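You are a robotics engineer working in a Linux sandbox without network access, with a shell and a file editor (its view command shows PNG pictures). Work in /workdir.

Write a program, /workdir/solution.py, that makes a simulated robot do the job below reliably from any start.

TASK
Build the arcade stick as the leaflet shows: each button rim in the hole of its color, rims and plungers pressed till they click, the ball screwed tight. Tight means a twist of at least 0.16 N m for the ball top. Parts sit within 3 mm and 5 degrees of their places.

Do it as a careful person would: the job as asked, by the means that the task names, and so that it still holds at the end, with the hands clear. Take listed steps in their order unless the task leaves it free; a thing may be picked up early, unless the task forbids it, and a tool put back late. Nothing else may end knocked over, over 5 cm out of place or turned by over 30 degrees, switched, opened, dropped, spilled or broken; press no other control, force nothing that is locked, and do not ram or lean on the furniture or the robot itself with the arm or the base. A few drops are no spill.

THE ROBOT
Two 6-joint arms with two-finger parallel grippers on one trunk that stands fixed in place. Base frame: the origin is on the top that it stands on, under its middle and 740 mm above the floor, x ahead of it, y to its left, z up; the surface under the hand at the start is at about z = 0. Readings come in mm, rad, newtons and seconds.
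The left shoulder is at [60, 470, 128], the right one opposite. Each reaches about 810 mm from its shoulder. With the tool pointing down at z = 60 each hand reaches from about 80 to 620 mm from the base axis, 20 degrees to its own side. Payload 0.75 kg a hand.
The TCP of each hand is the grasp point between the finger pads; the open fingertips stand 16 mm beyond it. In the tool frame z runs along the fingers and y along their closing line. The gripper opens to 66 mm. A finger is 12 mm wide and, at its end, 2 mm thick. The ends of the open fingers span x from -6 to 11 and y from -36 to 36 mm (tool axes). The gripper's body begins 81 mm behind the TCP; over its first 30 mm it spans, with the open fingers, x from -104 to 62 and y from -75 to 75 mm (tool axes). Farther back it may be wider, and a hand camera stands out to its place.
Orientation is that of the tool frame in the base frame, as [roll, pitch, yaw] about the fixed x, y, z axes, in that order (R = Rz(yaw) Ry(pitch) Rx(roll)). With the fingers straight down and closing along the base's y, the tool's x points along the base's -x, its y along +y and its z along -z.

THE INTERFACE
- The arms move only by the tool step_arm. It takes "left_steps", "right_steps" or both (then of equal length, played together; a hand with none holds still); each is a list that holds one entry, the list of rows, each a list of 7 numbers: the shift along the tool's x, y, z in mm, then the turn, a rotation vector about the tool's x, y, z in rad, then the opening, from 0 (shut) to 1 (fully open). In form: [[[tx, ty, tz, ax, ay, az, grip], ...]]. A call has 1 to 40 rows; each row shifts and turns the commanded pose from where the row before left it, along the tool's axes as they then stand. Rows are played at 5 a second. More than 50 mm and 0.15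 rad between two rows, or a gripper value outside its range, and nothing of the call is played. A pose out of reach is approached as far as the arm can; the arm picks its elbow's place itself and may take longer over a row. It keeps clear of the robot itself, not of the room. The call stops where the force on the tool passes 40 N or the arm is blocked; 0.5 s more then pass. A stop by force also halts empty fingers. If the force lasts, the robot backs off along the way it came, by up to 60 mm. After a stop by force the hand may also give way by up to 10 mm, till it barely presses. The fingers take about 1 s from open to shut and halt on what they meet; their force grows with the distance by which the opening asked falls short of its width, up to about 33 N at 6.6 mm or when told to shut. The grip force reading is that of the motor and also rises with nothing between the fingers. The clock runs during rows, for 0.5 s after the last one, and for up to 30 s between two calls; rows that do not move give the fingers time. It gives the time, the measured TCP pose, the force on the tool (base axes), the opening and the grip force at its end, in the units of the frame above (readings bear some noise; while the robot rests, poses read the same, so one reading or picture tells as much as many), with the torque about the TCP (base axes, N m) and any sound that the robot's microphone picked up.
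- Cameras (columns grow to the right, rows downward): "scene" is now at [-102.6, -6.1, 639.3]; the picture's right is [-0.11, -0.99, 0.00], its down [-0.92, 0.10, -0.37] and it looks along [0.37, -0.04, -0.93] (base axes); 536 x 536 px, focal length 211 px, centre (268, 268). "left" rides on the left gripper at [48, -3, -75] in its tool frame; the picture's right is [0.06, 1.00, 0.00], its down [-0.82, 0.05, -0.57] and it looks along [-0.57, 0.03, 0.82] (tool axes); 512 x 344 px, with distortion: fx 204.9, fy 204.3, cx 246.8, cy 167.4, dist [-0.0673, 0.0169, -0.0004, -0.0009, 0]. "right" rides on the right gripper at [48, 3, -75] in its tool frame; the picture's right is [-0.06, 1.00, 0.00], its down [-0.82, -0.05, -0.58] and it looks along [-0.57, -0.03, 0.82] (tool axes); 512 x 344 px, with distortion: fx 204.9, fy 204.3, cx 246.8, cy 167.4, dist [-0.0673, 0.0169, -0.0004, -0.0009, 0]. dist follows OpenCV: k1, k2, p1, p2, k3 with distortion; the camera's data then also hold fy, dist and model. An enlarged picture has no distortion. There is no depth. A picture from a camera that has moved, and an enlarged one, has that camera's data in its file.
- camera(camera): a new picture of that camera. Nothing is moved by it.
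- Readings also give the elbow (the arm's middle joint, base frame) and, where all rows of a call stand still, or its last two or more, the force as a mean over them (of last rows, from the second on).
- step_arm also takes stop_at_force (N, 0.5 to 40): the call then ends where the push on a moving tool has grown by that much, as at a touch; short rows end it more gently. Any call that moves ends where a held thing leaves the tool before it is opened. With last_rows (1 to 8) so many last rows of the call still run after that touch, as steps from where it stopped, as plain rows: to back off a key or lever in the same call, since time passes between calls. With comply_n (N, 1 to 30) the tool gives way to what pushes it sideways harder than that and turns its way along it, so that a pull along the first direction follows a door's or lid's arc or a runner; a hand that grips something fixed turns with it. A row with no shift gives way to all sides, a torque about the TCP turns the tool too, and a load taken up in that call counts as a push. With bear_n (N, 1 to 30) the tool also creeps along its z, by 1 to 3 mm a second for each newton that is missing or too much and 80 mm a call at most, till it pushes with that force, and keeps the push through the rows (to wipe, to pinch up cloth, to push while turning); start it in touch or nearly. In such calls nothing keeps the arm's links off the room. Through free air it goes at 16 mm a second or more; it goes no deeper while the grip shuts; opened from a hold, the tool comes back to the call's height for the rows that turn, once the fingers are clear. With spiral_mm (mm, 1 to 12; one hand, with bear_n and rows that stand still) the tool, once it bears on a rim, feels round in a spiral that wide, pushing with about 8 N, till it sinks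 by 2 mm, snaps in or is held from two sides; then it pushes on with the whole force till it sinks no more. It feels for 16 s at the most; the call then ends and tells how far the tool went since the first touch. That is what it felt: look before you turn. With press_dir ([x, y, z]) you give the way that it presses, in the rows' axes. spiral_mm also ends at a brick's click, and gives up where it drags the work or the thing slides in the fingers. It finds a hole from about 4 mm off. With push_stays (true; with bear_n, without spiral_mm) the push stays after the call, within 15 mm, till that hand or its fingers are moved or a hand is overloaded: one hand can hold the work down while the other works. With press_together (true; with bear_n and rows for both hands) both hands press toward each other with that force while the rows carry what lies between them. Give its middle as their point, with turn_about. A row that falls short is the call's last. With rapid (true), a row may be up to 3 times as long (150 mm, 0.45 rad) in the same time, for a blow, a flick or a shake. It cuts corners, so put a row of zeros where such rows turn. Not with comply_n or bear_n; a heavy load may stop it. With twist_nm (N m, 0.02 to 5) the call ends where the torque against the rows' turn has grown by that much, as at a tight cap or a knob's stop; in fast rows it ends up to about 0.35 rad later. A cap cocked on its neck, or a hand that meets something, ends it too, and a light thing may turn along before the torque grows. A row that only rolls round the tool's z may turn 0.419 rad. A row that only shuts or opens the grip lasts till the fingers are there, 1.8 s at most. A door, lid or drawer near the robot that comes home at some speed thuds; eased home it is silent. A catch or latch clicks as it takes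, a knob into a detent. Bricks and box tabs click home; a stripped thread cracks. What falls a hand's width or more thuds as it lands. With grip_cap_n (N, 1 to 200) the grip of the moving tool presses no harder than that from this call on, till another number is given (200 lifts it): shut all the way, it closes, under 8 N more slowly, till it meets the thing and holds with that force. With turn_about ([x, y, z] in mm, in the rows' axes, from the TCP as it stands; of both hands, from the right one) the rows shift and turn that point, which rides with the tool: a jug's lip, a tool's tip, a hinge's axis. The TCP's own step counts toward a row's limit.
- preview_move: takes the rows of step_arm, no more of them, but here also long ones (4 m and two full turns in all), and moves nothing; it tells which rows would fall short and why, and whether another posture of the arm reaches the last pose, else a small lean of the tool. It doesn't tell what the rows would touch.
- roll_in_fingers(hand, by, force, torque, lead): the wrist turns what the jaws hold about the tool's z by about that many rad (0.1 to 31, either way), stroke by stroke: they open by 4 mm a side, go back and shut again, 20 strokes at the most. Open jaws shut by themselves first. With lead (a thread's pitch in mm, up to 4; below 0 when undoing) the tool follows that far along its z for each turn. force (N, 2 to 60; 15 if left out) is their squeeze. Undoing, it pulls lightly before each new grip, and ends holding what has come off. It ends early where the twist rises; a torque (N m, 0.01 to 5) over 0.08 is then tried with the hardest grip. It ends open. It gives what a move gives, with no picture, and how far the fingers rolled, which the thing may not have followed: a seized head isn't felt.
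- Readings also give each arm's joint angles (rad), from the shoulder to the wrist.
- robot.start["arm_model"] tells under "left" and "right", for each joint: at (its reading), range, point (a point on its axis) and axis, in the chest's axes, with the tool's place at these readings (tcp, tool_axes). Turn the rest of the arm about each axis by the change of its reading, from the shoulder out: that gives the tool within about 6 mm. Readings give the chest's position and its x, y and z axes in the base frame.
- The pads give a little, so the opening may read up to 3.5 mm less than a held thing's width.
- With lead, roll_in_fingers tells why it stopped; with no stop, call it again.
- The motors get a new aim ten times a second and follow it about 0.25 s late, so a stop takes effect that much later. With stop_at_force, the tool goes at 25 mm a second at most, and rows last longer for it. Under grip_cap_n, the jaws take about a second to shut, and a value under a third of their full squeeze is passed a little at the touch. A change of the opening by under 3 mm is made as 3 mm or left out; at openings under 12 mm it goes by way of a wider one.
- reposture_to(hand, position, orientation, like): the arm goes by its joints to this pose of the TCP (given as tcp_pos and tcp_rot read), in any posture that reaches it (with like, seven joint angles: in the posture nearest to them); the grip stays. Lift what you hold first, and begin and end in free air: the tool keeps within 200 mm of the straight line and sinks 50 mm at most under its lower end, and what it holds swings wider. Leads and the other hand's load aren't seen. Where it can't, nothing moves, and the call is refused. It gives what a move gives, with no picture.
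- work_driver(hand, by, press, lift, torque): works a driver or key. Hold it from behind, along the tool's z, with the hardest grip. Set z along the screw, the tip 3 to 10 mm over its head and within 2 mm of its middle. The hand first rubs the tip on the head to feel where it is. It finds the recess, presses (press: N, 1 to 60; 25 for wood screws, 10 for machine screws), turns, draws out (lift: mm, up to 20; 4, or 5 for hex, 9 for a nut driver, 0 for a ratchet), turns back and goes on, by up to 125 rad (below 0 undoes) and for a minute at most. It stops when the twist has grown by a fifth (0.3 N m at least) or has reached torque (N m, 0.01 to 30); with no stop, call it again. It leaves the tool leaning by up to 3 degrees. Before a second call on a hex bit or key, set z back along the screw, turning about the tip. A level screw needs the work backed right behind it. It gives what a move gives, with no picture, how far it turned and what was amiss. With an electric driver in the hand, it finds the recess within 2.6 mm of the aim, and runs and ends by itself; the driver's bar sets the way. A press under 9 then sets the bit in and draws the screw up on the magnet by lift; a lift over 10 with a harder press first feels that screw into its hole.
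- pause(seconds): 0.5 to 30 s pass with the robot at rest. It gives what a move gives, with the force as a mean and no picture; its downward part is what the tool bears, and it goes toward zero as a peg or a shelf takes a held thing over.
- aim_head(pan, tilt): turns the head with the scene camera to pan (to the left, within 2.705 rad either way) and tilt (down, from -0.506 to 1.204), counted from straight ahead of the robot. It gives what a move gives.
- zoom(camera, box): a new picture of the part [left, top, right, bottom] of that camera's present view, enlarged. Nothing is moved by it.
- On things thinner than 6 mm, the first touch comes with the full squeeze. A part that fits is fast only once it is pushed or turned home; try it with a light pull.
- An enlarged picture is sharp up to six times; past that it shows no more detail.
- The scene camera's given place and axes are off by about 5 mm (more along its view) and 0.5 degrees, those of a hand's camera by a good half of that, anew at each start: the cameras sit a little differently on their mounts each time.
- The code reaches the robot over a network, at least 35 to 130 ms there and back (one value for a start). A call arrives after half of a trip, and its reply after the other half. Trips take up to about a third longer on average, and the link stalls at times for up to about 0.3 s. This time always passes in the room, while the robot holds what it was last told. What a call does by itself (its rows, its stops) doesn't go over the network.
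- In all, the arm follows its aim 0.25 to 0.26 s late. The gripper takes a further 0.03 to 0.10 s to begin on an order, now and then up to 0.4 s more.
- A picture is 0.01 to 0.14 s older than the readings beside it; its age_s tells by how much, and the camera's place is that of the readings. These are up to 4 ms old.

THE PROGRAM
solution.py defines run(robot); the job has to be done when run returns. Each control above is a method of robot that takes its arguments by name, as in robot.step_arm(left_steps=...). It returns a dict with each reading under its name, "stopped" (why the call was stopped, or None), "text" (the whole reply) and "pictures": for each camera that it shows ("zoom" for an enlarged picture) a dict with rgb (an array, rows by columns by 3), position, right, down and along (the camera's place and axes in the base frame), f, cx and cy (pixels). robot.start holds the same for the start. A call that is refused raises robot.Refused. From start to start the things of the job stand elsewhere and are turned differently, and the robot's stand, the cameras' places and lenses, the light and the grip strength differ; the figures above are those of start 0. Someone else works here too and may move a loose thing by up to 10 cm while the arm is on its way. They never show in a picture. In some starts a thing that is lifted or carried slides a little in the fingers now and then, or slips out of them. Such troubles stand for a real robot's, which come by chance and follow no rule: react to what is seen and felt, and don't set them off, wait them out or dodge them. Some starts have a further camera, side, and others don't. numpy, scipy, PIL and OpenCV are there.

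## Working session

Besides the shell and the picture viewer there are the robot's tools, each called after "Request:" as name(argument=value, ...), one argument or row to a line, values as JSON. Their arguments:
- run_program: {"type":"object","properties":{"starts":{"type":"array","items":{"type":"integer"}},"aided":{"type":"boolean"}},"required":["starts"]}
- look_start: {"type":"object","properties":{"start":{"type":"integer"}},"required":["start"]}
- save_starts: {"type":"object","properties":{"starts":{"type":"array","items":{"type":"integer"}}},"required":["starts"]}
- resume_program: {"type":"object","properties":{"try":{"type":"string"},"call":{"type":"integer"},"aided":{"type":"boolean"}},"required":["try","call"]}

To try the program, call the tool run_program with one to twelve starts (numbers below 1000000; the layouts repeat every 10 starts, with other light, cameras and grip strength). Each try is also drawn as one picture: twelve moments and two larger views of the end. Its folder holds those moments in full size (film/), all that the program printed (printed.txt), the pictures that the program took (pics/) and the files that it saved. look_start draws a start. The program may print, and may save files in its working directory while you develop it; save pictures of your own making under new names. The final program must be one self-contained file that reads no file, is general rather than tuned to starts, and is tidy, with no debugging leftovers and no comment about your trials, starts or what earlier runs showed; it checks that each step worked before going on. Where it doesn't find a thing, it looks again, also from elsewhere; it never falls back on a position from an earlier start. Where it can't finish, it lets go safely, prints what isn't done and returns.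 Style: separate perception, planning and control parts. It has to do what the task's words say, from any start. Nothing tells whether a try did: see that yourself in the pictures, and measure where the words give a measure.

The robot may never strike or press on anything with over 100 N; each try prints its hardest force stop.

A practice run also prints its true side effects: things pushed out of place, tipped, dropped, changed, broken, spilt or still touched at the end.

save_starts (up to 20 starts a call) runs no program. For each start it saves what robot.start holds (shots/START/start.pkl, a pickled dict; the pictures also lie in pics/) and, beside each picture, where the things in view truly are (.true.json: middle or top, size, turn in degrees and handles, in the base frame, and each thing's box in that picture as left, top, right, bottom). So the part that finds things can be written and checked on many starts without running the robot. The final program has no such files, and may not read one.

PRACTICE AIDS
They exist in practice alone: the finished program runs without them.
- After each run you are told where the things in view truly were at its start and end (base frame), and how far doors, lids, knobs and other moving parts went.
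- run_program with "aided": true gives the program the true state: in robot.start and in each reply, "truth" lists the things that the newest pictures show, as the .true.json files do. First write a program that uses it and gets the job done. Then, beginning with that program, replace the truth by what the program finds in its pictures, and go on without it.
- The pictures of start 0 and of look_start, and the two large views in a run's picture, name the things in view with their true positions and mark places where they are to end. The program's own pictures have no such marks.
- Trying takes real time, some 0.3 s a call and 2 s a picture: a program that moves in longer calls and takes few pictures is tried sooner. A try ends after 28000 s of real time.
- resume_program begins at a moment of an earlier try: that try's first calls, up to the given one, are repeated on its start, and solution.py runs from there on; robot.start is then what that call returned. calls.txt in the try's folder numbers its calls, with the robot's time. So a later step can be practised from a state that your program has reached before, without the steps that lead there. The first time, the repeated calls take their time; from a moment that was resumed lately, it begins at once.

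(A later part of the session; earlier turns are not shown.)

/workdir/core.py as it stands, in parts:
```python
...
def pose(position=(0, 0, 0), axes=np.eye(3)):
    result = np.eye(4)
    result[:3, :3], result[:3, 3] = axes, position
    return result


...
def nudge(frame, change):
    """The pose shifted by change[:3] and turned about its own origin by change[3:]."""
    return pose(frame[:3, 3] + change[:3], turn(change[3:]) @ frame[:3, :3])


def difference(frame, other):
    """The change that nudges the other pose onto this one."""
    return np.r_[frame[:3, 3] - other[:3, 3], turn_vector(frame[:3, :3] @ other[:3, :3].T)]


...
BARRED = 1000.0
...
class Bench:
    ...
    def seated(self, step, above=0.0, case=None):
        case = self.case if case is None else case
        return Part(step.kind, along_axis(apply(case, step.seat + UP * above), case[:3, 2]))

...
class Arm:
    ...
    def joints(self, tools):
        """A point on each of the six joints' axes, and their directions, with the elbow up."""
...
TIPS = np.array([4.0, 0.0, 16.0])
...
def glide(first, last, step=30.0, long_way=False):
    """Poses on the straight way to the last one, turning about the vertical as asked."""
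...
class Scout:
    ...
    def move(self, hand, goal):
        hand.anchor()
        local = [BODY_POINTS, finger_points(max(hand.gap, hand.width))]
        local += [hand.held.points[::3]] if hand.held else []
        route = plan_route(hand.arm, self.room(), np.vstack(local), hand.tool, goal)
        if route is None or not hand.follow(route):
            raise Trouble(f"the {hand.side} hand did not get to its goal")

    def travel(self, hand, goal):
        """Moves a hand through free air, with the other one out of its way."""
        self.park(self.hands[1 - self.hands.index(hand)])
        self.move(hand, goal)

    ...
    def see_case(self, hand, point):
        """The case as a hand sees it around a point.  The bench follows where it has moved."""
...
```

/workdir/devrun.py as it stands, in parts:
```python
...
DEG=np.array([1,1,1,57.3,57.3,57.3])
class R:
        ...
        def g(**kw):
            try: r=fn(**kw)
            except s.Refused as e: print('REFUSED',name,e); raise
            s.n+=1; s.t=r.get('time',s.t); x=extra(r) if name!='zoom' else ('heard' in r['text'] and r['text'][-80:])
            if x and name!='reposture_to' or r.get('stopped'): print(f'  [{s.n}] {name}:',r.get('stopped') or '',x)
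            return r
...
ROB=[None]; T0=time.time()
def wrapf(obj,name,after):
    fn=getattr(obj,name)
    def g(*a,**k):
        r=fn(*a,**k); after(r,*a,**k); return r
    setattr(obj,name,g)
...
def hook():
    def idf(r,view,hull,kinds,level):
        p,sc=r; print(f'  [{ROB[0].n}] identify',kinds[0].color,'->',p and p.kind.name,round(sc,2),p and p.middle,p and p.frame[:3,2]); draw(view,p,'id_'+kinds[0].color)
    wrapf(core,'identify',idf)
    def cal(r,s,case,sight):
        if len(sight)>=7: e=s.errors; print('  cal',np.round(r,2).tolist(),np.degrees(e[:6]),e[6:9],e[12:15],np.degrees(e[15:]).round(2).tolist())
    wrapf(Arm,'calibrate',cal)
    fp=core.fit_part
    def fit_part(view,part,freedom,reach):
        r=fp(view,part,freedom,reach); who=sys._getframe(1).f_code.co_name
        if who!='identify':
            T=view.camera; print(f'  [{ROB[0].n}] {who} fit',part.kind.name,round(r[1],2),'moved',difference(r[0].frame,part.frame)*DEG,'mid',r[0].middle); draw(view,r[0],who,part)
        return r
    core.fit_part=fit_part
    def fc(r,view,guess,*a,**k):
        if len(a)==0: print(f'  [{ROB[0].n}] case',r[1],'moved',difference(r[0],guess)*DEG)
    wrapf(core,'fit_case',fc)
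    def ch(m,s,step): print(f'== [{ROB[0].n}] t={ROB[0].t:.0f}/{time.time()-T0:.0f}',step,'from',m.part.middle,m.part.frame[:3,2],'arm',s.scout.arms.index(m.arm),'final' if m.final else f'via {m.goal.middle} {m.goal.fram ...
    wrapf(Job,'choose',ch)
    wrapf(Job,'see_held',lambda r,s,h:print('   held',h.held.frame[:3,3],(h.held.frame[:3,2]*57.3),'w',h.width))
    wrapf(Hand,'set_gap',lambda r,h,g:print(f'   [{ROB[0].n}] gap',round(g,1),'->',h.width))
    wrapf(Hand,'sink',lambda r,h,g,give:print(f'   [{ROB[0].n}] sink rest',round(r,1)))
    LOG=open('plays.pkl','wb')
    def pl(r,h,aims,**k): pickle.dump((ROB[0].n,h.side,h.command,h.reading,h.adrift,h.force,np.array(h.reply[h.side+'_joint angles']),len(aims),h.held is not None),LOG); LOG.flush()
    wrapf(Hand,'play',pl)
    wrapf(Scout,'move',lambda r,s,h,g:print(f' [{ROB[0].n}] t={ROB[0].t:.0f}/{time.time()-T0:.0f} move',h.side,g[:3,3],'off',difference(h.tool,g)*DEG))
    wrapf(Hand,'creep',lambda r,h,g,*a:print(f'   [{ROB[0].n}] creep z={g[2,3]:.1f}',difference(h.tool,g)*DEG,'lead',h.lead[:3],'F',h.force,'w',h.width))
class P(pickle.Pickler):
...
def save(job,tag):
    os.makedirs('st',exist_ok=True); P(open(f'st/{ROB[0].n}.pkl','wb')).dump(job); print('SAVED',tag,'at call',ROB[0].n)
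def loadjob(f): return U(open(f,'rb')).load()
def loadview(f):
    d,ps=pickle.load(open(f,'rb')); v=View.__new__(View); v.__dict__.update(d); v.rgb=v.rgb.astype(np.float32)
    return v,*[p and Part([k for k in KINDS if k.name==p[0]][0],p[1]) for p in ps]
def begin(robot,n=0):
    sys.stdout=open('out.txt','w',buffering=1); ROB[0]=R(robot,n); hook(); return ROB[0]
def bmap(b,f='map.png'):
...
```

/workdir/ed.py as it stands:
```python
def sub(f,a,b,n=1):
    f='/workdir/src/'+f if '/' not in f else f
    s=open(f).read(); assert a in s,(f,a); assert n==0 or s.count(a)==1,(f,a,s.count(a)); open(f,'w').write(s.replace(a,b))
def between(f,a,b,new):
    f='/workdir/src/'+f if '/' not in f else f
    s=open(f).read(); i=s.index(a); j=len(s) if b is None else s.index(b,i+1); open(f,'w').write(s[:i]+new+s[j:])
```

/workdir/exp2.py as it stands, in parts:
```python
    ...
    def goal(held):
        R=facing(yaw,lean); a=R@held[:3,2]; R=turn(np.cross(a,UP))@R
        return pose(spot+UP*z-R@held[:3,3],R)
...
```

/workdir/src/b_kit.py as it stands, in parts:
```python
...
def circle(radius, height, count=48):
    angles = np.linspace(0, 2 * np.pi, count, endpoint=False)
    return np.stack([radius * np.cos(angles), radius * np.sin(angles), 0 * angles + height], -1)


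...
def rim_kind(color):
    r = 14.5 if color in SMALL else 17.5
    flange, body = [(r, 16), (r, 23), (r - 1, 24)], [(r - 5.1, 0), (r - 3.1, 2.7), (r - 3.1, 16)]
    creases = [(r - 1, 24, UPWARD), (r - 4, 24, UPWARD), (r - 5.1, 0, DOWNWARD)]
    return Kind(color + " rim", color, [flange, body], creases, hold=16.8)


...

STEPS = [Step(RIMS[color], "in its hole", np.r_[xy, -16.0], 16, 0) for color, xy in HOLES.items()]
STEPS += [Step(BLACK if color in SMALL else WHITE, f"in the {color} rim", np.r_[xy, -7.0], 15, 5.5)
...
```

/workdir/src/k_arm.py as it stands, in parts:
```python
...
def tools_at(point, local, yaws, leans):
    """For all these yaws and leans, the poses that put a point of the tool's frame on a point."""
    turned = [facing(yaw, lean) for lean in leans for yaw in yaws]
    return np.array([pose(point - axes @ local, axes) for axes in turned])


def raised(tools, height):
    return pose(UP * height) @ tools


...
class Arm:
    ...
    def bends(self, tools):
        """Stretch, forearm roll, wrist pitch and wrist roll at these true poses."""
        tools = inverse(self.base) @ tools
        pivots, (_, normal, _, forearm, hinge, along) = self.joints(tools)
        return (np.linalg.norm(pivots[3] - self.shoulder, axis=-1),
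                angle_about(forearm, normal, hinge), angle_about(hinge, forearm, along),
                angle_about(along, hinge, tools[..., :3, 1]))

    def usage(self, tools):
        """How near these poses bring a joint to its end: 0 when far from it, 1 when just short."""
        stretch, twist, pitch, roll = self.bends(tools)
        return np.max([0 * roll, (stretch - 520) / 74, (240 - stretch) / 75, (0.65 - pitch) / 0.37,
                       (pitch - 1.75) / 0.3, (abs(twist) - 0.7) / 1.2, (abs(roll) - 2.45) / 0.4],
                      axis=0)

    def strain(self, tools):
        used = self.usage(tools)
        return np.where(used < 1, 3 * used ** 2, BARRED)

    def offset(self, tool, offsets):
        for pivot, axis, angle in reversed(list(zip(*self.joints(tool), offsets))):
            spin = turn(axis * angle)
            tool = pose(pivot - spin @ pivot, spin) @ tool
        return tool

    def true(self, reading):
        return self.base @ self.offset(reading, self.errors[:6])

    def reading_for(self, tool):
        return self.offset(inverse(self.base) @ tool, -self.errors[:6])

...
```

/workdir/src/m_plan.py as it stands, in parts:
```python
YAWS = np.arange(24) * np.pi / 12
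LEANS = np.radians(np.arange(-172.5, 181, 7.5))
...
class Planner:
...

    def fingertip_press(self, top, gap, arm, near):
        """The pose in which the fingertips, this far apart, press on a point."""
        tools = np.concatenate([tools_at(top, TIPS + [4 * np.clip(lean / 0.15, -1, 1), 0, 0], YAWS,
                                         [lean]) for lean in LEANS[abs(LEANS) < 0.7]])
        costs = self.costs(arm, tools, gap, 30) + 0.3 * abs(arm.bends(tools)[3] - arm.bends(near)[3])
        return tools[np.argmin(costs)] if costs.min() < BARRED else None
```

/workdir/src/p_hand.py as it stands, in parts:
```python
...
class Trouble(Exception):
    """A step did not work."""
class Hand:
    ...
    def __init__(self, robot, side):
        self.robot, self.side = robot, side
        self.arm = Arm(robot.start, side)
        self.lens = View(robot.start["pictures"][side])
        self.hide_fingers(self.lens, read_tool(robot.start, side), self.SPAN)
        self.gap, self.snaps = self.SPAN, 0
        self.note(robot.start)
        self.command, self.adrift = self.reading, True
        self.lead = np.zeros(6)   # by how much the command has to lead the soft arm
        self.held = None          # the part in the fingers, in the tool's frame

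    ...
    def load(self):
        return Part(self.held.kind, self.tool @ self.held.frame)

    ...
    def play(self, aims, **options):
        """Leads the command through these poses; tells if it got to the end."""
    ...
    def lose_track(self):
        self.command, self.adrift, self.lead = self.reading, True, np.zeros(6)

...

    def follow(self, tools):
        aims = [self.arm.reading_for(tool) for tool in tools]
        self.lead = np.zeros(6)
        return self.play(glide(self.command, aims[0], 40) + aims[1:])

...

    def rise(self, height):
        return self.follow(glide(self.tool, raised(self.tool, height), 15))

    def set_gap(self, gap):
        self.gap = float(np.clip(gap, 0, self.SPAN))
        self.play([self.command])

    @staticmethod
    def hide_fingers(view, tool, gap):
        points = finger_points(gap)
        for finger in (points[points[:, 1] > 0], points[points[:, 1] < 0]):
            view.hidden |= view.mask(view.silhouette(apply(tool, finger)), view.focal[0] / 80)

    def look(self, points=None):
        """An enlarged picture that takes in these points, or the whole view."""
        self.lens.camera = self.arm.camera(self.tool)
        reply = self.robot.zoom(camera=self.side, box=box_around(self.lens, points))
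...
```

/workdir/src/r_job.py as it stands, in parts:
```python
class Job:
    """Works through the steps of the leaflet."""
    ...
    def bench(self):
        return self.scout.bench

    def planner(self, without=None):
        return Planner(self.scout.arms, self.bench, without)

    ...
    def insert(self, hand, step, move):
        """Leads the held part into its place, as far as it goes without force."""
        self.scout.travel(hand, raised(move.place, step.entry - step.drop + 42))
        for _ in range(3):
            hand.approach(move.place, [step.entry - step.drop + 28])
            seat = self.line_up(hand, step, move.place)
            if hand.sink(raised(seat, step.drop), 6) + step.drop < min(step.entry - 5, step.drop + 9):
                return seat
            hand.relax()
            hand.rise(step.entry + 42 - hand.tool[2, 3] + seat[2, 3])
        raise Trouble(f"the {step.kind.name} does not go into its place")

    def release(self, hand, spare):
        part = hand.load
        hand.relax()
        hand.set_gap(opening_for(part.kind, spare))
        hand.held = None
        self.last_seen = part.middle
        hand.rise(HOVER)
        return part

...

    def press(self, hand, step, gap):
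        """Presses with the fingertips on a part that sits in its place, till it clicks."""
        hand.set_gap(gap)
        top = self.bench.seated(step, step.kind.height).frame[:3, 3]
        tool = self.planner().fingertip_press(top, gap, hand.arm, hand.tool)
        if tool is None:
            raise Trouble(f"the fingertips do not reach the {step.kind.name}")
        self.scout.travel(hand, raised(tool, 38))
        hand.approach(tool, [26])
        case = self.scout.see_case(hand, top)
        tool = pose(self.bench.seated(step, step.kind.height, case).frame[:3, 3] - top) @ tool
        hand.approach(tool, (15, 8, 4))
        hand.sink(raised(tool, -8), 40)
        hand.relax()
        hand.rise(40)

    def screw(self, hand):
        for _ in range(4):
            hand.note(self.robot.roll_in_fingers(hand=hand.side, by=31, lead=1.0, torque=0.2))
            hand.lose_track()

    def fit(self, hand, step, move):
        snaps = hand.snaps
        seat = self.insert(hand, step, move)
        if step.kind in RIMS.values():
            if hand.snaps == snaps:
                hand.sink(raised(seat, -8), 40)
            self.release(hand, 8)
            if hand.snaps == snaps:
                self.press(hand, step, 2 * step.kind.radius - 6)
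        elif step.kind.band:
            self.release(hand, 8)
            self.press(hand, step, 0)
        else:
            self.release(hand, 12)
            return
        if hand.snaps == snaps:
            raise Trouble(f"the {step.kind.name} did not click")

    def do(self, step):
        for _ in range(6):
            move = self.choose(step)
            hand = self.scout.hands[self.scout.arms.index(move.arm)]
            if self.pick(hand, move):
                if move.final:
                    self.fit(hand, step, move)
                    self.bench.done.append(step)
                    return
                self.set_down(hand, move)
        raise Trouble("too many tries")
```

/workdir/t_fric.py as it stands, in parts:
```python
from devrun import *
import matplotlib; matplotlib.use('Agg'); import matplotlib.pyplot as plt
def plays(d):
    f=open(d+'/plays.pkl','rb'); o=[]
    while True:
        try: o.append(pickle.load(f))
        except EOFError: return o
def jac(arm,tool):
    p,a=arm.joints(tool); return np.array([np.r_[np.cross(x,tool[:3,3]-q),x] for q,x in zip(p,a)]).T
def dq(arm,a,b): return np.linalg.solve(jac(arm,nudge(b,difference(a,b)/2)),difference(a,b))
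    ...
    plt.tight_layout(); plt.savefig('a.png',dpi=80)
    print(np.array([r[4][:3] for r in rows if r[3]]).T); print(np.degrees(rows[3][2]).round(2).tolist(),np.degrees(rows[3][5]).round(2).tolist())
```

```bash
cd /workdir && cat > plot.py <<'E'
import cv2,numpy as np
COL=[(200,80,0),(0,140,255),(0,160,0),(0,0,220),(180,60,160),(40,70,120),(200,200,0),(90,90,90),(0,200,200),(255,120,255)]
def scatter(x,y,c=None,title='',w=460,h=330):
    x,y=np.array(x,float),np.array(y,float); im=np.full((h,w,3),255,np.uint8)
    def ax(v):
        lo,hi=min(v.min(),0),max(v.max(),0); m=(hi-lo)*.06+1e-9; st=10**np.floor(np.log10((hi-lo+1e-9)/2)); st*= 2 if (hi-lo)/st>10 else 1
        return lo-m,hi+m,np.arange(np.ceil((lo-m)/st),np.floor((hi+m)/st)+1)*st
    x0,x1,xt=ax(x); y0,y1,yt=ax(y); X=lambda v:int((v-x0)/(x1-x0)*w); Y=lambda v:int(h-(v-y0)/(y1-y0)*h)
    for t in xt: cv2.line(im,(X(t),0),(X(t),h),(225,)*3 if abs(t)>1e-9 else (120,)*3); cv2.putText(im,f'{t:g}',(X(t),h-3),0,.35,(0,0,0))
    for t in yt: cv2.line(im,(0,Y(t)),(w,Y(t)),(225,)*3 if abs(t)>1e-9 else (120,)*3); cv2.putText(im,f'{t:g}',(2,Y(t)),0,.35,(0,0,0))
    for k,(a,b) in enumerate(zip(x,y)): cv2.circle(im,(X(a),Y(b)),2,COL[int(c[k])%10 if c is not None else 0],-1)
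    cv2.putText(im,title,(40,14),0,.45,(0,0,0)); return cv2.copyMakeBorder(im,1,1,1,1,0)
def grid(ims,cols,f='/workdir/a.png'):
    ims=ims+[ims[0]*0]*(-len(ims)%cols); cv2.imwrite(f,np.vstack([np.hstack(ims[i:i+cols]) for i in range(0,len(ims),cols)]))
E
python3 - <<'E'
from ed import *
f='/workdir/t_fric.py'
sub(f,"import matplotlib; matplotlib.use('Agg'); import matplotlib.pyplot as plt","from plot import *")
between(f,"    fig,ax","    print(np.array","""    M=[r for r in rows if not r[3]]
    grid([scatter([np.degrees(r[2][j]) for r in M],[np.degrees(r[1][j]) for r in M],[r[0] for r in M],f'joint {j}: lag vs motion (deg)') for j in range(6)],3)
""")
E
python3 t_fric.py
```

```text
[[-0.2 -1.3 -0.2 -0.2  0.4 -0.4  0.2 -0.2  0.  -0.1  0.1  0.   0.2 -0.1  0.1  0.1  0.5  0.1  0.1 -0.6 -0.1  0.4 -1.   0.3 -0.6  0.   0.7 -0.1  0.1 -0.1 -0.2  0.2  0.
   0.1 -0.1 -0.2]
 [ 0.   0.1 -0.1  0.5  0.9  0.4  0.3  0.5 -0.1  0.1 -1.1 -0.4 -0.4  0.5  0.5  0.4 -0.2 -0.2 -0.1  0.3  1.  -0.2  0.7  1.3 -1.  -1.   0.  -0.2 -1.  -0.5 -0.5  0.5  0.1
   0.1  0.3 -1.1]
 [ 0.5  0.1  0.5  0.4  0.   0.3 -1.9 -0.4  0.2 -0.9  0.2 -0.1  0.1 -1.  -0.7 -0.6  1.2  0.7 -1.   0.2  0.3 -0.2 -0.9  1.1  0.   0.1  0.6  0.3 -1.3 -0.2 -0.2  1.   0.
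   0.2  0.1  0.5]]
[-0.39, 0.08, 1.75, -0.19, -1.29, -0.32] [0.4, 0.0, 1.66, 0.11, -1.43, 0.57]
```

View /workdir/a.png

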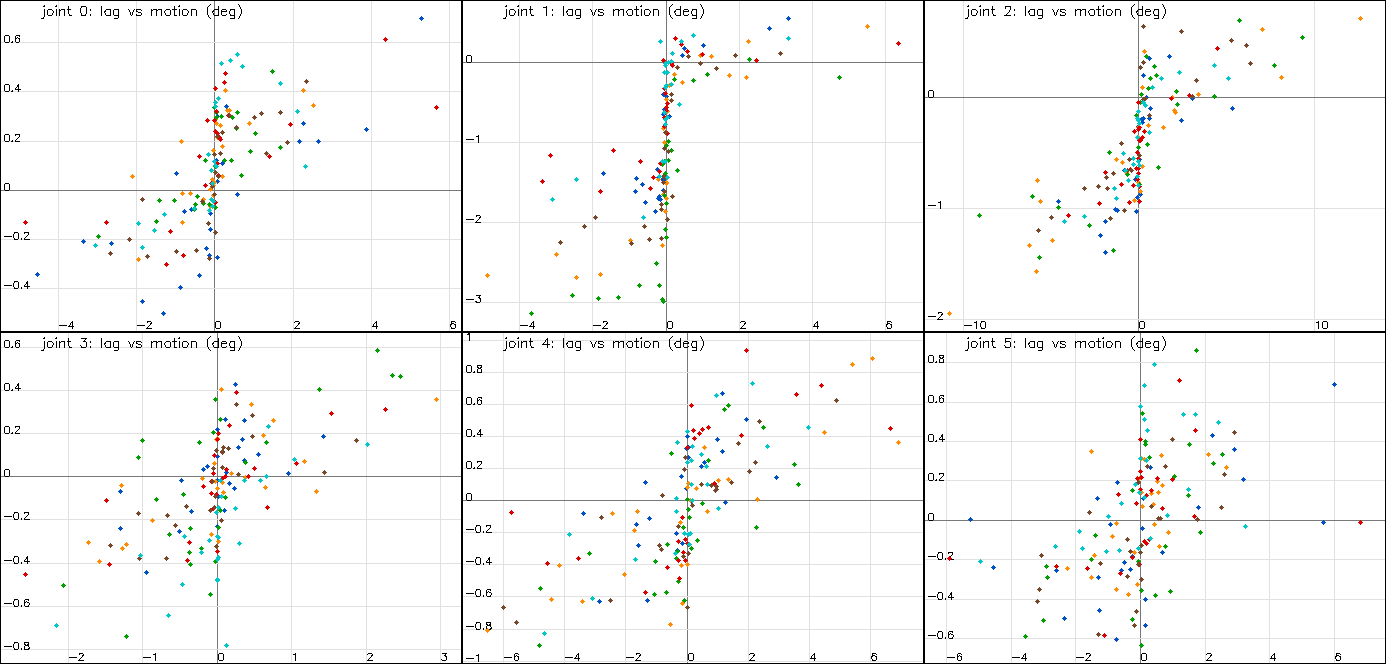

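```bash
cd /workdir && cat > t_fric2.py <<'E'
from t_fric import *
s=loadjob('runs/014_start0/st/122.pkl')
for d in ('runs/017_start0',):
    P=plays(d); A=[];B=[]; up=[]
    for a,b in zip(P,P[1:]):
        if a[1]!=b[1]: continue
        arm=s.arms[b[1]=='right']; J=jac(arm,b[3]); lag=dq(arm,b[2],b[3]); mv=dq(arm,b[3],a[3])
        A.append(-(np.linalg.inv(J).T*lag)[:3]); B.append(b[5])
        p,_=arm.joints(b[3]); r=lambda x,o:np.linalg.norm((x-p[o])[:2])
        up.append((r(p[3],0),r(b[3][:3,3],0),r(p[2],0),r(p[3],2),*np.degrees(lag),*np.degrees(mv)))
    A=np.concatenate(A);B=np.concatenate(B); K=np.linalg.lstsq(A,B,rcond=None)[0]; print('K Nm/rad',K/1000,'res',np.std(A@K-B),np.std(B))
    U=np.array(up)
    for j in range(6):
        for sg in (1,-1):
            m=sg*U[:,10+j]>0.4; y=U[m,4+j]
            X=np.column_stack([np.ones(m.sum()),U[m,0]/100,U[m,1]/100,U[m,10+j]]); c=np.linalg.lstsq(X,y,rcond=None)[0]
            X2=X[:,[0,1,3]]; c2=np.linalg.lstsq(X2,y,rcond=None)[0]
            print(j,sg,m.sum(),'mean %.2f sd %.2f'%(y.mean(),y.std()),c.round(3).tolist(),'res %.2f'%np.std(X@c-y),c2.round(3).tolist(),'res %.2f'%np.std(X2@c2-y))
E
python3 t_fric2.py; grep -n "step_arm" runs/017_start0/calls.txt | sed -n '130,133p' | cut -c1-300
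```

```text
K Nm/rad [ 50.4  86.8 117.   64.7 -18.1  -4.1] res 3.3473272728384544 6.644158814763498
0 1 36 mean 0.29 sd 0.15 [0.275, 0.097, -0.089, -0.0] res 0.15 [0.415, -0.031, -0.0] res 0.15
0 -1 41 mean -0.15 sd 0.14 [-0.457, 0.117, -0.039, -0.003] res 0.12 [-0.406, 0.063, -0.003] res 0.12
1 1 31 mean 0.08 sd 0.24 [0.426, 0.115, -0.192, -0.002] res 0.19 [0.682, -0.147, -0.002] res 0.20
1 -1 33 mean -1.87 sd 0.79 [0.538, -0.711, 0.034, -0.035] res 0.32 [0.493, -0.665, -0.035] res 0.32
2 1 49 mean 0.11 sd 0.30 [-0.016, 0.073, -0.044, 0.003] res 0.30 [0.046, 0.011, 0.003] res 0.30
2 -1 54 mean -0.92 sd 0.34 [-0.498, -0.238, 0.139, 0.009] res 0.33 [-0.695, -0.046, 0.009] res 0.33
3 1 32 mean 0.16 sd 0.18 [0.292, -0.399, 0.357, -0.005] res 0.14 [-0.176, 0.084, 0.004] res 0.16
3 -1 36 mean -0.29 sd 0.20 [-0.543, 0.123, -0.057, 0.002] res 0.20 [-0.458, 0.042, 0.002] res 0.20
4 1 55 mean 0.31 sd 0.26 [0.45, -0.013, -0.023, 0.001] res 0.26 [0.48, -0.045, 0.002] res 0.26
4 -1 44 mean -0.38 sd 0.31 [0.07, -0.204, 0.114, 0.036] res 0.26 [-0.088, -0.046, 0.035] res 0.26
5 1 52 mean 0.21 sd 0.27 [0.567, -0.202, 0.106, 0.002] res 0.26 [0.412, -0.053, 0.002] res 0.26
5 -1 48 mean -0.19 sd 0.22 [-0.375, 0.224, -0.176, -0.006] res 0.21 [-0.154, -0.014, -0.006] res 0.22
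187:187 243.2 s step_arm
188:188 244.0 s step_arm
189:189 244.7 s step_arm
190:190 246.5 s step_arm
```

```bash
cd /workdir && python3 - <<'E'
from ed import *
sub('k_arm.py','(stretch - 520) / 74','(stretch - 500) / 88')
sub('k_arm.py','''    def true(self, reading):''','''    def joint_motion(self, first, last):
        """How far each joint turns between two poses that lie close together."""
        change = difference(last, first)
        midway = nudge(first, change / 2)
        slopes = [np.r_[np.cross(axis, midway[:3, 3] - pivot), axis]
                  for pivot, axis in zip(*self.joints(midway))]
        return np.linalg.lstsq(np.transpose(slopes), change, rcond=1e-5)[0]

    def lags(self, reading, ways):
        """How far the soft joints stay behind their aims, when they move these ways (-1 to 1)."""
        reach = np.linalg.norm((self.joints(reading)[0][3] - self.shoulder)[:2])
        sag = np.array([0, 0.58 - reach / 245, -0.42, 0, 0, 0])
        friction = np.array([0.17, 0.05 + reach / 400, 0.42, 0.15, 0.22, 0.15])
        return np.radians(sag + ways * friction)

    def true(self, reading):''')
sub('p_hand.py','''        self.lead = np.zeros(6)   # by how much the command has to lead the soft arm
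''','''        self.ways = np.zeros(6)   # the way in which each joint is being led
        self.trim = np.zeros(6)   # by how much more each joint lags than the arm's model tells
''')
sub('p_hand.py','''self.command, self.adrift, self.lead = self.reading, True, np.zeros(6)''','''self.command, self.adrift, self.trim = self.reading, True, np.zeros(6)''')
between('p_hand.py','    def follow(self','    @staticmethod\n    def hide','''    def command_for(self, reading):
        return self.arm.offset(reading, self.arm.lags(reading, self.ways) + self.trim)

    def lead(self, tools, steady=False):
        """Leads the joints through these poses, each by as much as it will lag.

        Joints that turn back first take up their slack; if steady, none counts as turning back."""
        last, aims = self.reading, [self.command]
        for k, tool in enumerate(tools):
            reading, before = self.arm.reading_for(tool), self.ways
            if not steady:
                self.ways = np.clip(before + self.arm.joint_motion(last, reading) / 0.001, -1, 1)
            slack = k == 0 and np.abs(self.ways - before)[:3].max() > 0.5
            for each in [last] * int(slack) + [reading]:
                aims += glide(aims[-1], self.command_for(each), 45)
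            last = reading
        return self.play(aims[1:])

    def follow(self, tools):
        self.trim = np.zeros(6)
        return self.lead(tools)

    def creep(self, goal, touching=False):
        """One short move.  What the arm falls short by goes into the trim for the next one."""
        if not self.lead(glide(self.tool, goal, 7), touching):
            return False
        gains = np.array([0.3, 0.3, 1, 0.2, 0.2, 0.2]) if touching else 0.6
        short = gains * difference(self.arm.reading_for(goal), self.reading)
        self.trim = self.trim + self.arm.joint_motion(self.reading, nudge(self.reading, short))
        return True

    def approach(self, goal, heights):
        """Comes down to the goal in stages, each of which makes the next one more exact."""
        for height in heights:
            if not self.creep(raised(goal, height)):
                raise Trouble("the hand was stopped on its way down")

    def sink(self, goal, give, stride=2.5):
        """Goes down in small steps: to the goal, till something snaps, till the force is at its
        limit, or till the command lies by `give` beyond what holds the hand up.  Gives the rest."""
        beyond, snaps = 0.0, self.snaps
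        for _ in range(45):
            rest = self.tool[2, 3] - goal[2, 3]
            if rest < 0.7 or self.snaps > snaps or beyond > give:
                break
            aim = raised(goal, max(rest - stride, 0))
            if not self.creep(aim, touching=beyond > 2):
                break
            beyond = max(beyond + self.tool[2, 3] - aim[2, 3] - 0.3, 0)
        return self.tool[2, 3] - goal[2, 3]

    def relax(self):
        """Takes the push off what the hand touches, and lets the joints' friction hold it."""
        self.ways, self.trim = np.zeros(6), np.zeros(6)
        self.play(glide(self.command, self.command_for(self.reading), 20))

    def rise(self, height):
        return self.follow(glide(self.tool, raised(self.tool, height), 10))

    def set_gap(self, gap):
        self.relax()
        self.gap = float(np.clip(gap, 0, self.SPAN))
        self.play([self.command])

''')
between('m_plan.py','    def fingertip_press',None,'''    def fingertip_press(self, top, gap, last_arm, near):
        """The arm and the pose in which its fingertips, this far apart, press best on a point."""
        tools = np.concatenate([tools_at(top, TIPS + [4 * np.clip(lean / 0.15, -1, 1), 0, 0], YAWS,
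                                         [lean]) for lean in LEANS[abs(LEANS) < 0.7]])
        costs = [self.costs(arm, tools, gap, 30) + 2 * arm.strain(tools)
                 + (0.5 * abs(arm.bends(tools)[3] - arm.bends(near)[3]) if arm is last_arm else 4)
                 for arm in self.arms]
        arm, k = np.unravel_index(np.argmin(costs), np.shape(costs))
        return (self.arms[arm], tools[k]) if np.min(costs) < BARRED else (None, None)
''')
between('r_job.py','    def press(self','    def screw','''    def press(self, hand, step):
        """Presses with the fingertips on a part that sits in its place; tells if it clicked."""
        gap = 0 if step.kind.band else 2 * step.kind.radius - 7.5
        top = self.bench.seated(step, step.kind.height).frame[:3, 3]
        arm, tool = self.planner().fingertip_press(top, gap, hand.arm, hand.tool)
        if arm is None:
            raise Trouble(f"the fingertips do not reach the {step.kind.name}")
        hand = self.hand_of(arm)
        hand.gap, snaps = gap, hand.snaps
        self.scout.travel(hand, raised(tool, 36))
        hand.approach(tool, [24])
        case = self.scout.see_case(hand, top)
        tool = pose(self.bench.seated(step, step.kind.height, case).frame[:3, 3] - top) @ tool
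        hand.approach(tool, (14, 8, 4))
        hand.sink(raised(tool, -8), 55, stride=4)
        hand.relax()
        hand.rise(40)
        return hand.snaps > snaps

''')
between('r_job.py','    def fit(self','    def do(self','''    def fit(self, hand, step, move):
        snaps = hand.snaps
        self.insert(hand, step, move)
        self.release(hand, 8)
        if step.where != "on the shaft" and hand.snaps == snaps and not self.press(hand, step):
            raise Trouble(f"the {step.kind.name} did not click")

''')
sub('r_job.py','self.scout.hands[self.scout.arms.index(move.arm)]','self.hand_of(move.arm)')
sub('r_job.py','''    def planner(self''','''    def hand_of(self, arm):
        return self.scout.hands[self.scout.arms.index(arm)]

    def planner(self''')
sub('r_job.py','''        hand.relax()
        hand.set_gap(opening''','''        hand.set_gap(opening''')
sub('b_kit.py','creases, hold=16.8)','creases, hold=17.0)')
sub('b_kit.py','np.r_[xy, -16.0], 16, 0)','np.r_[xy, -16.0], 16, 2.5)')
f='/workdir/devrun.py'
sub(f,"lambda r,h,g,*a:print(f'   [{ROB[0].n}] creep z={g[2,3]:.1f}',difference(h.tool,g)*DEG,'lead',h.lead[:3],'F',h.force,'w',h.width)","lambda r,h,g,touching=False:print(f'   [{ROB[0].n}] creep{\"T\"*int(touching)} z={g[2,3]:.1f}',difference(h.tool,g)*DEG,'trim',np.degrees(h.trim[:3]),'F',h.force)")
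sub(f,"lambda r,h,g,give:print","lambda r,h,g,give,**k:print")
sub(f,"    wrapf(Scout,'move',","    wrapf(Hand,'rise',lambda r,h,z:print(f'   [{ROB[0].n}] rise',z,h.tool[:3,3]))\n    wrapf(Scout,'move',")
sub(f,"'->',h.width))","'->',h.width,h.tool[:3,3]))")
sub(f,"def loadjob(f): return U(open(f,'rb')).load()","""def loadjob(f):
    o=U(open(f,'rb')).load()
    if isinstance(o,Scout): job=Job.__new__(Job); job.robot=ROB[0]; job.scout=o; job.last_seen=np.zeros(3); o=job
    for h in o.scout.hands:
        if not hasattr(h,'ways'): h.ways=np.zeros(6); h.trim=np.zeros(6)
    return o""")
E
./build.sh
cat > mk.py <<'E'
import sys
# mk.py state steps
open('/workdir/solution.py','w').write(f'''import sys; sys.path.insert(0,'/workdir')
from devrun import *
STATE='{sys.argv[1]}'; WHICH={sys.argv[2]}
def run(robot):
    r=begin(robot,int(STATE.split('/')[-1][:-4]))
    try:
        job=loadjob('/workdir/'+STATE)
        for k in WHICH:
            job.do(STEPS[k]); save(job,str(STEPS[k]))
    except Exception: traceback.print_exc(file=sys.stdout)
''')
E
python3 mk.py runs/014_start0/st/122.pkl "[0,1,2,8,10,16,17]"
```

```text
(no output)
```

Request:
resume_program(
  try="014_start0",
  call=122,
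)

```text
start 0: the program ran to its end; ended at 184 s after 0 calls; force stops 0; side effects: none; picture: runs/018_start0/film.png
truly, at the start (base frame, mm): arcade stick case middle [208.0, -60.0, 47.0], turned -89.0 degrees; dust cover middle [370.0, -267.0, 15.0], turned -86.0 degrees; shaft sleeve middle [303.0, -456.0, 14.0], turned -64.0 degrees; red button rim middle [253.0, 264.0, 12.0], turned -81.0 degrees; yellow button rim middle [11.0, 285.0, 12.0], turned 122.0 degrees; green button rim middle [316.0, 261.0, 12.0], turned -148.0 degrees; blue button rim middle [327.0, 137.0, 12.0], turned -165.0 degrees; orange button rim middle [491.0, 220.0, 12.0], turned 63.0 degrees; purple button rim middle [70.0, 165.0, 12.0], turned -130.0 degrees; pink button rim middle [414.0, -49.0, 12.0], turned 152.0 degrees; teal button rim middle [401.0, 266.0, 12.0], turned 40.0 degrees; white plunger middle [55.0, -240.0, 11.0], turned -169.0 degrees; white plunger middle [402.0, -175.0, 11.0], turned -86.0 degrees; white plunger middle [6.0, -124.0, 11.0], turned -115.0 degrees; white plunger middle [257.0, -325.0, 11.0], turned 109.0 degrees; white plunger middle [433.0, -456.0, 11.0], turned 101.0 degrees
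truly, at the end (base frame, mm): arcade stick case middle [208.0, -60.0, 47.0], turned -89.0 degrees; dust cover middle [370.0, -267.0, 15.0], turned -86.0 degrees; shaft sleeve middle [303.0, -456.0, 14.0], turned -64.0 degrees; red button rim middle [253.0, 264.0, 12.0], turned -81.0 degrees; yellow button rim middle [11.0, 285.0, 12.0], turned 122.0 degrees; green button rim middle [316.0, 261.0, 12.0], turned -148.0 degrees; blue button rim middle [327.0, 137.0, 12.0], turned -165.0 degrees; orange button rim middle [491.0, 220.0, 12.0], turned 63.0 degrees; purple button rim middle [70.0, 165.0, 12.0], turned -130.0 degrees; pink button rim middle [414.0, -49.0, 12.0], turned 152.0 degrees; teal button rim middle [401.0, 266.0, 12.0], turned 40.0 degrees; white plunger middle [55.0, -240.0, 11.0], turned -169.0 degrees; white plunger middle [402.0, -175.0, 11.0], turned -86.0 degrees; white plunger middle [6.0, -124.0, 11.0], turned -115.0 degrees; white plunger middle [257.0, -325.0, 11.0], turned 109.0 degrees; white plunger middle [92.0, -344.0, 11.0], turned 153.0 degrees
```

```bash
cd /workdir && cat runs/018_start0/out.txt | cut -c1-150 | head -75
```

```text
== [122] t=0/0 teal rim in its hole from [392.6 266.4  12.1] [0. 0. 1.] arm 0 final cost 8.1 pick z [-0.53, -0.3, -0.79] place z [-0.0, -0.61, -0.79]
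Traceback (most recent call last):
  File "solution.py", line 9, in run
    job.do(STEPS[k]); save(job,str(STEPS[k]))
    ~~~~~~^^^^^^^^^^
  File "/workdir/core.py", line 1665, in do
    if self.pick(hand, move):
       ~~~~~~~~~^^^^^^^^^^^^
  File "/workdir/core.py", line 1555, in pick
    self.scout.travel(hand, raised(move.pick, HOVER))
    ~~~~~~~~~~~~~~~~~^^^^^^^^^^^^^^^^^^^^^^^^^^^^^^^^
  File "/workdir/core.py", line 1435, in travel
    self.park(self.hands[1 - self.hands.index(hand)])
    ~~~~~~~~~^^^^^^^^^^^^^^^^^^^^^^^^^^^^^^^^^^^^^^^^
  File "/workdir/core.py", line 1423, in park
    self.move(hand, self.berth(hand))
    ~~~~~~~~~^^^^^^^^^^^^^^^^^^^^^^^^
  File "/workdir/devrun.py", line 23, in g
    r=fn(*a,**k); after(r,*a,**k); return r
  File "/workdir/core.py", line 1430, in move
    if route is None or not hand.follow(route):
                            ~~~~~~~~~~~^^^^^^^
  File "/workdir/core.py", line 1341, in follow
    return self.lead(tools)
           ~~~~~~~~~^^^^^^^
TypeError: 'numpy.ndarray' object is not callable
```

```bash
cd /workdir && sed -i "s/if not hasattr(h,'ways'): h.ways/if not hasattr(h,'ways'): del h.lead; h.ways/" devrun.py
```

```text
(no output)
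```

Request:
resume_program(
  try="014_start0",
  call=122,
)

```text
start 0: the program ran to its end; ended at 542 s after 308 calls; force stops 0; side effects: none; picture: runs/019_start0/film.png
truly, at the start (base frame, mm): arcade stick case middle [208.0, -60.0, 47.0], turned -89.0 degrees; dust cover middle [370.0, -267.0, 15.0], turned -86.0 degrees; shaft sleeve middle [303.0, -456.0, 14.0], turned -64.0 degrees; red button rim middle [253.0, 264.0, 12.0], turned -81.0 degrees; yellow button rim middle [11.0, 285.0, 12.0], turned 122.0 degrees; green button rim middle [316.0, 261.0, 12.0], turned -148.0 degrees; blue button rim middle [327.0, 137.0, 12.0], turned -165.0 degrees; orange button rim middle [491.0, 220.0, 12.0], turned 63.0 degrees; purple button rim middle [70.0, 165.0, 12.0], turned -130.0 degrees; pink button rim middle [414.0, -49.0, 12.0], turned 152.0 degrees; teal button rim middle [401.0, 266.0, 12.0], turned 40.0 degrees; white plunger middle [55.0, -240.0, 11.0], turned -169.0 degrees; white plunger middle [402.0, -175.0, 11.0], turned -86.0 degrees; white plunger middle [6.0, -124.0, 11.0], turned -115.0 degrees; white plunger middle [257.0, -325.0, 11.0], turned 109.0 degrees; white plunger middle [433.0, -456.0, 11.0], turned 101.0 degrees
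truly, at the end (base frame, mm): arcade stick case middle [208.0, -60.0, 47.0], turned -89.0 degrees; dust cover middle [186.0, 32.0, 54.0], turned 107.0 degrees; shaft sleeve middle [186.0, 32.0, 70.0], turned -140.0 degrees; red button rim middle [253.0, 264.0, 12.0], turned -81.0 degrees; yellow button rim middle [11.0, 285.0, 12.0], turned 122.0 degrees; green button rim middle [216.0, -143.0, 48.0], turned -58.0 degrees; blue button rim middle [327.0, 137.0, 12.0], turned -165.0 degrees; orange button rim middle [491.0, 220.0, 12.0], turned 63.0 degrees; purple button rim middle [70.0, 165.0, 12.0], turned -130.0 degrees; pink button rim middle [270.0, -130.0, 48.0], turned 155.0 degrees; teal button rim middle [271.0, -174.0, 48.0], turned 100.0 degrees; white plunger middle [55.0, -240.0, 11.0], turned -169.0 degrees; white plunger middle [6.0, -124.0, 11.0], turned -115.0 degrees; white plunger middle [216.0, -143.0, 56.0], turned 137.0 degrees; white plunger middle [433.0, -456.0, 11.0], turned 101.0 degrees; white plunger middle [92.0, -344.0, 11.0], turned 153.0 degrees
```

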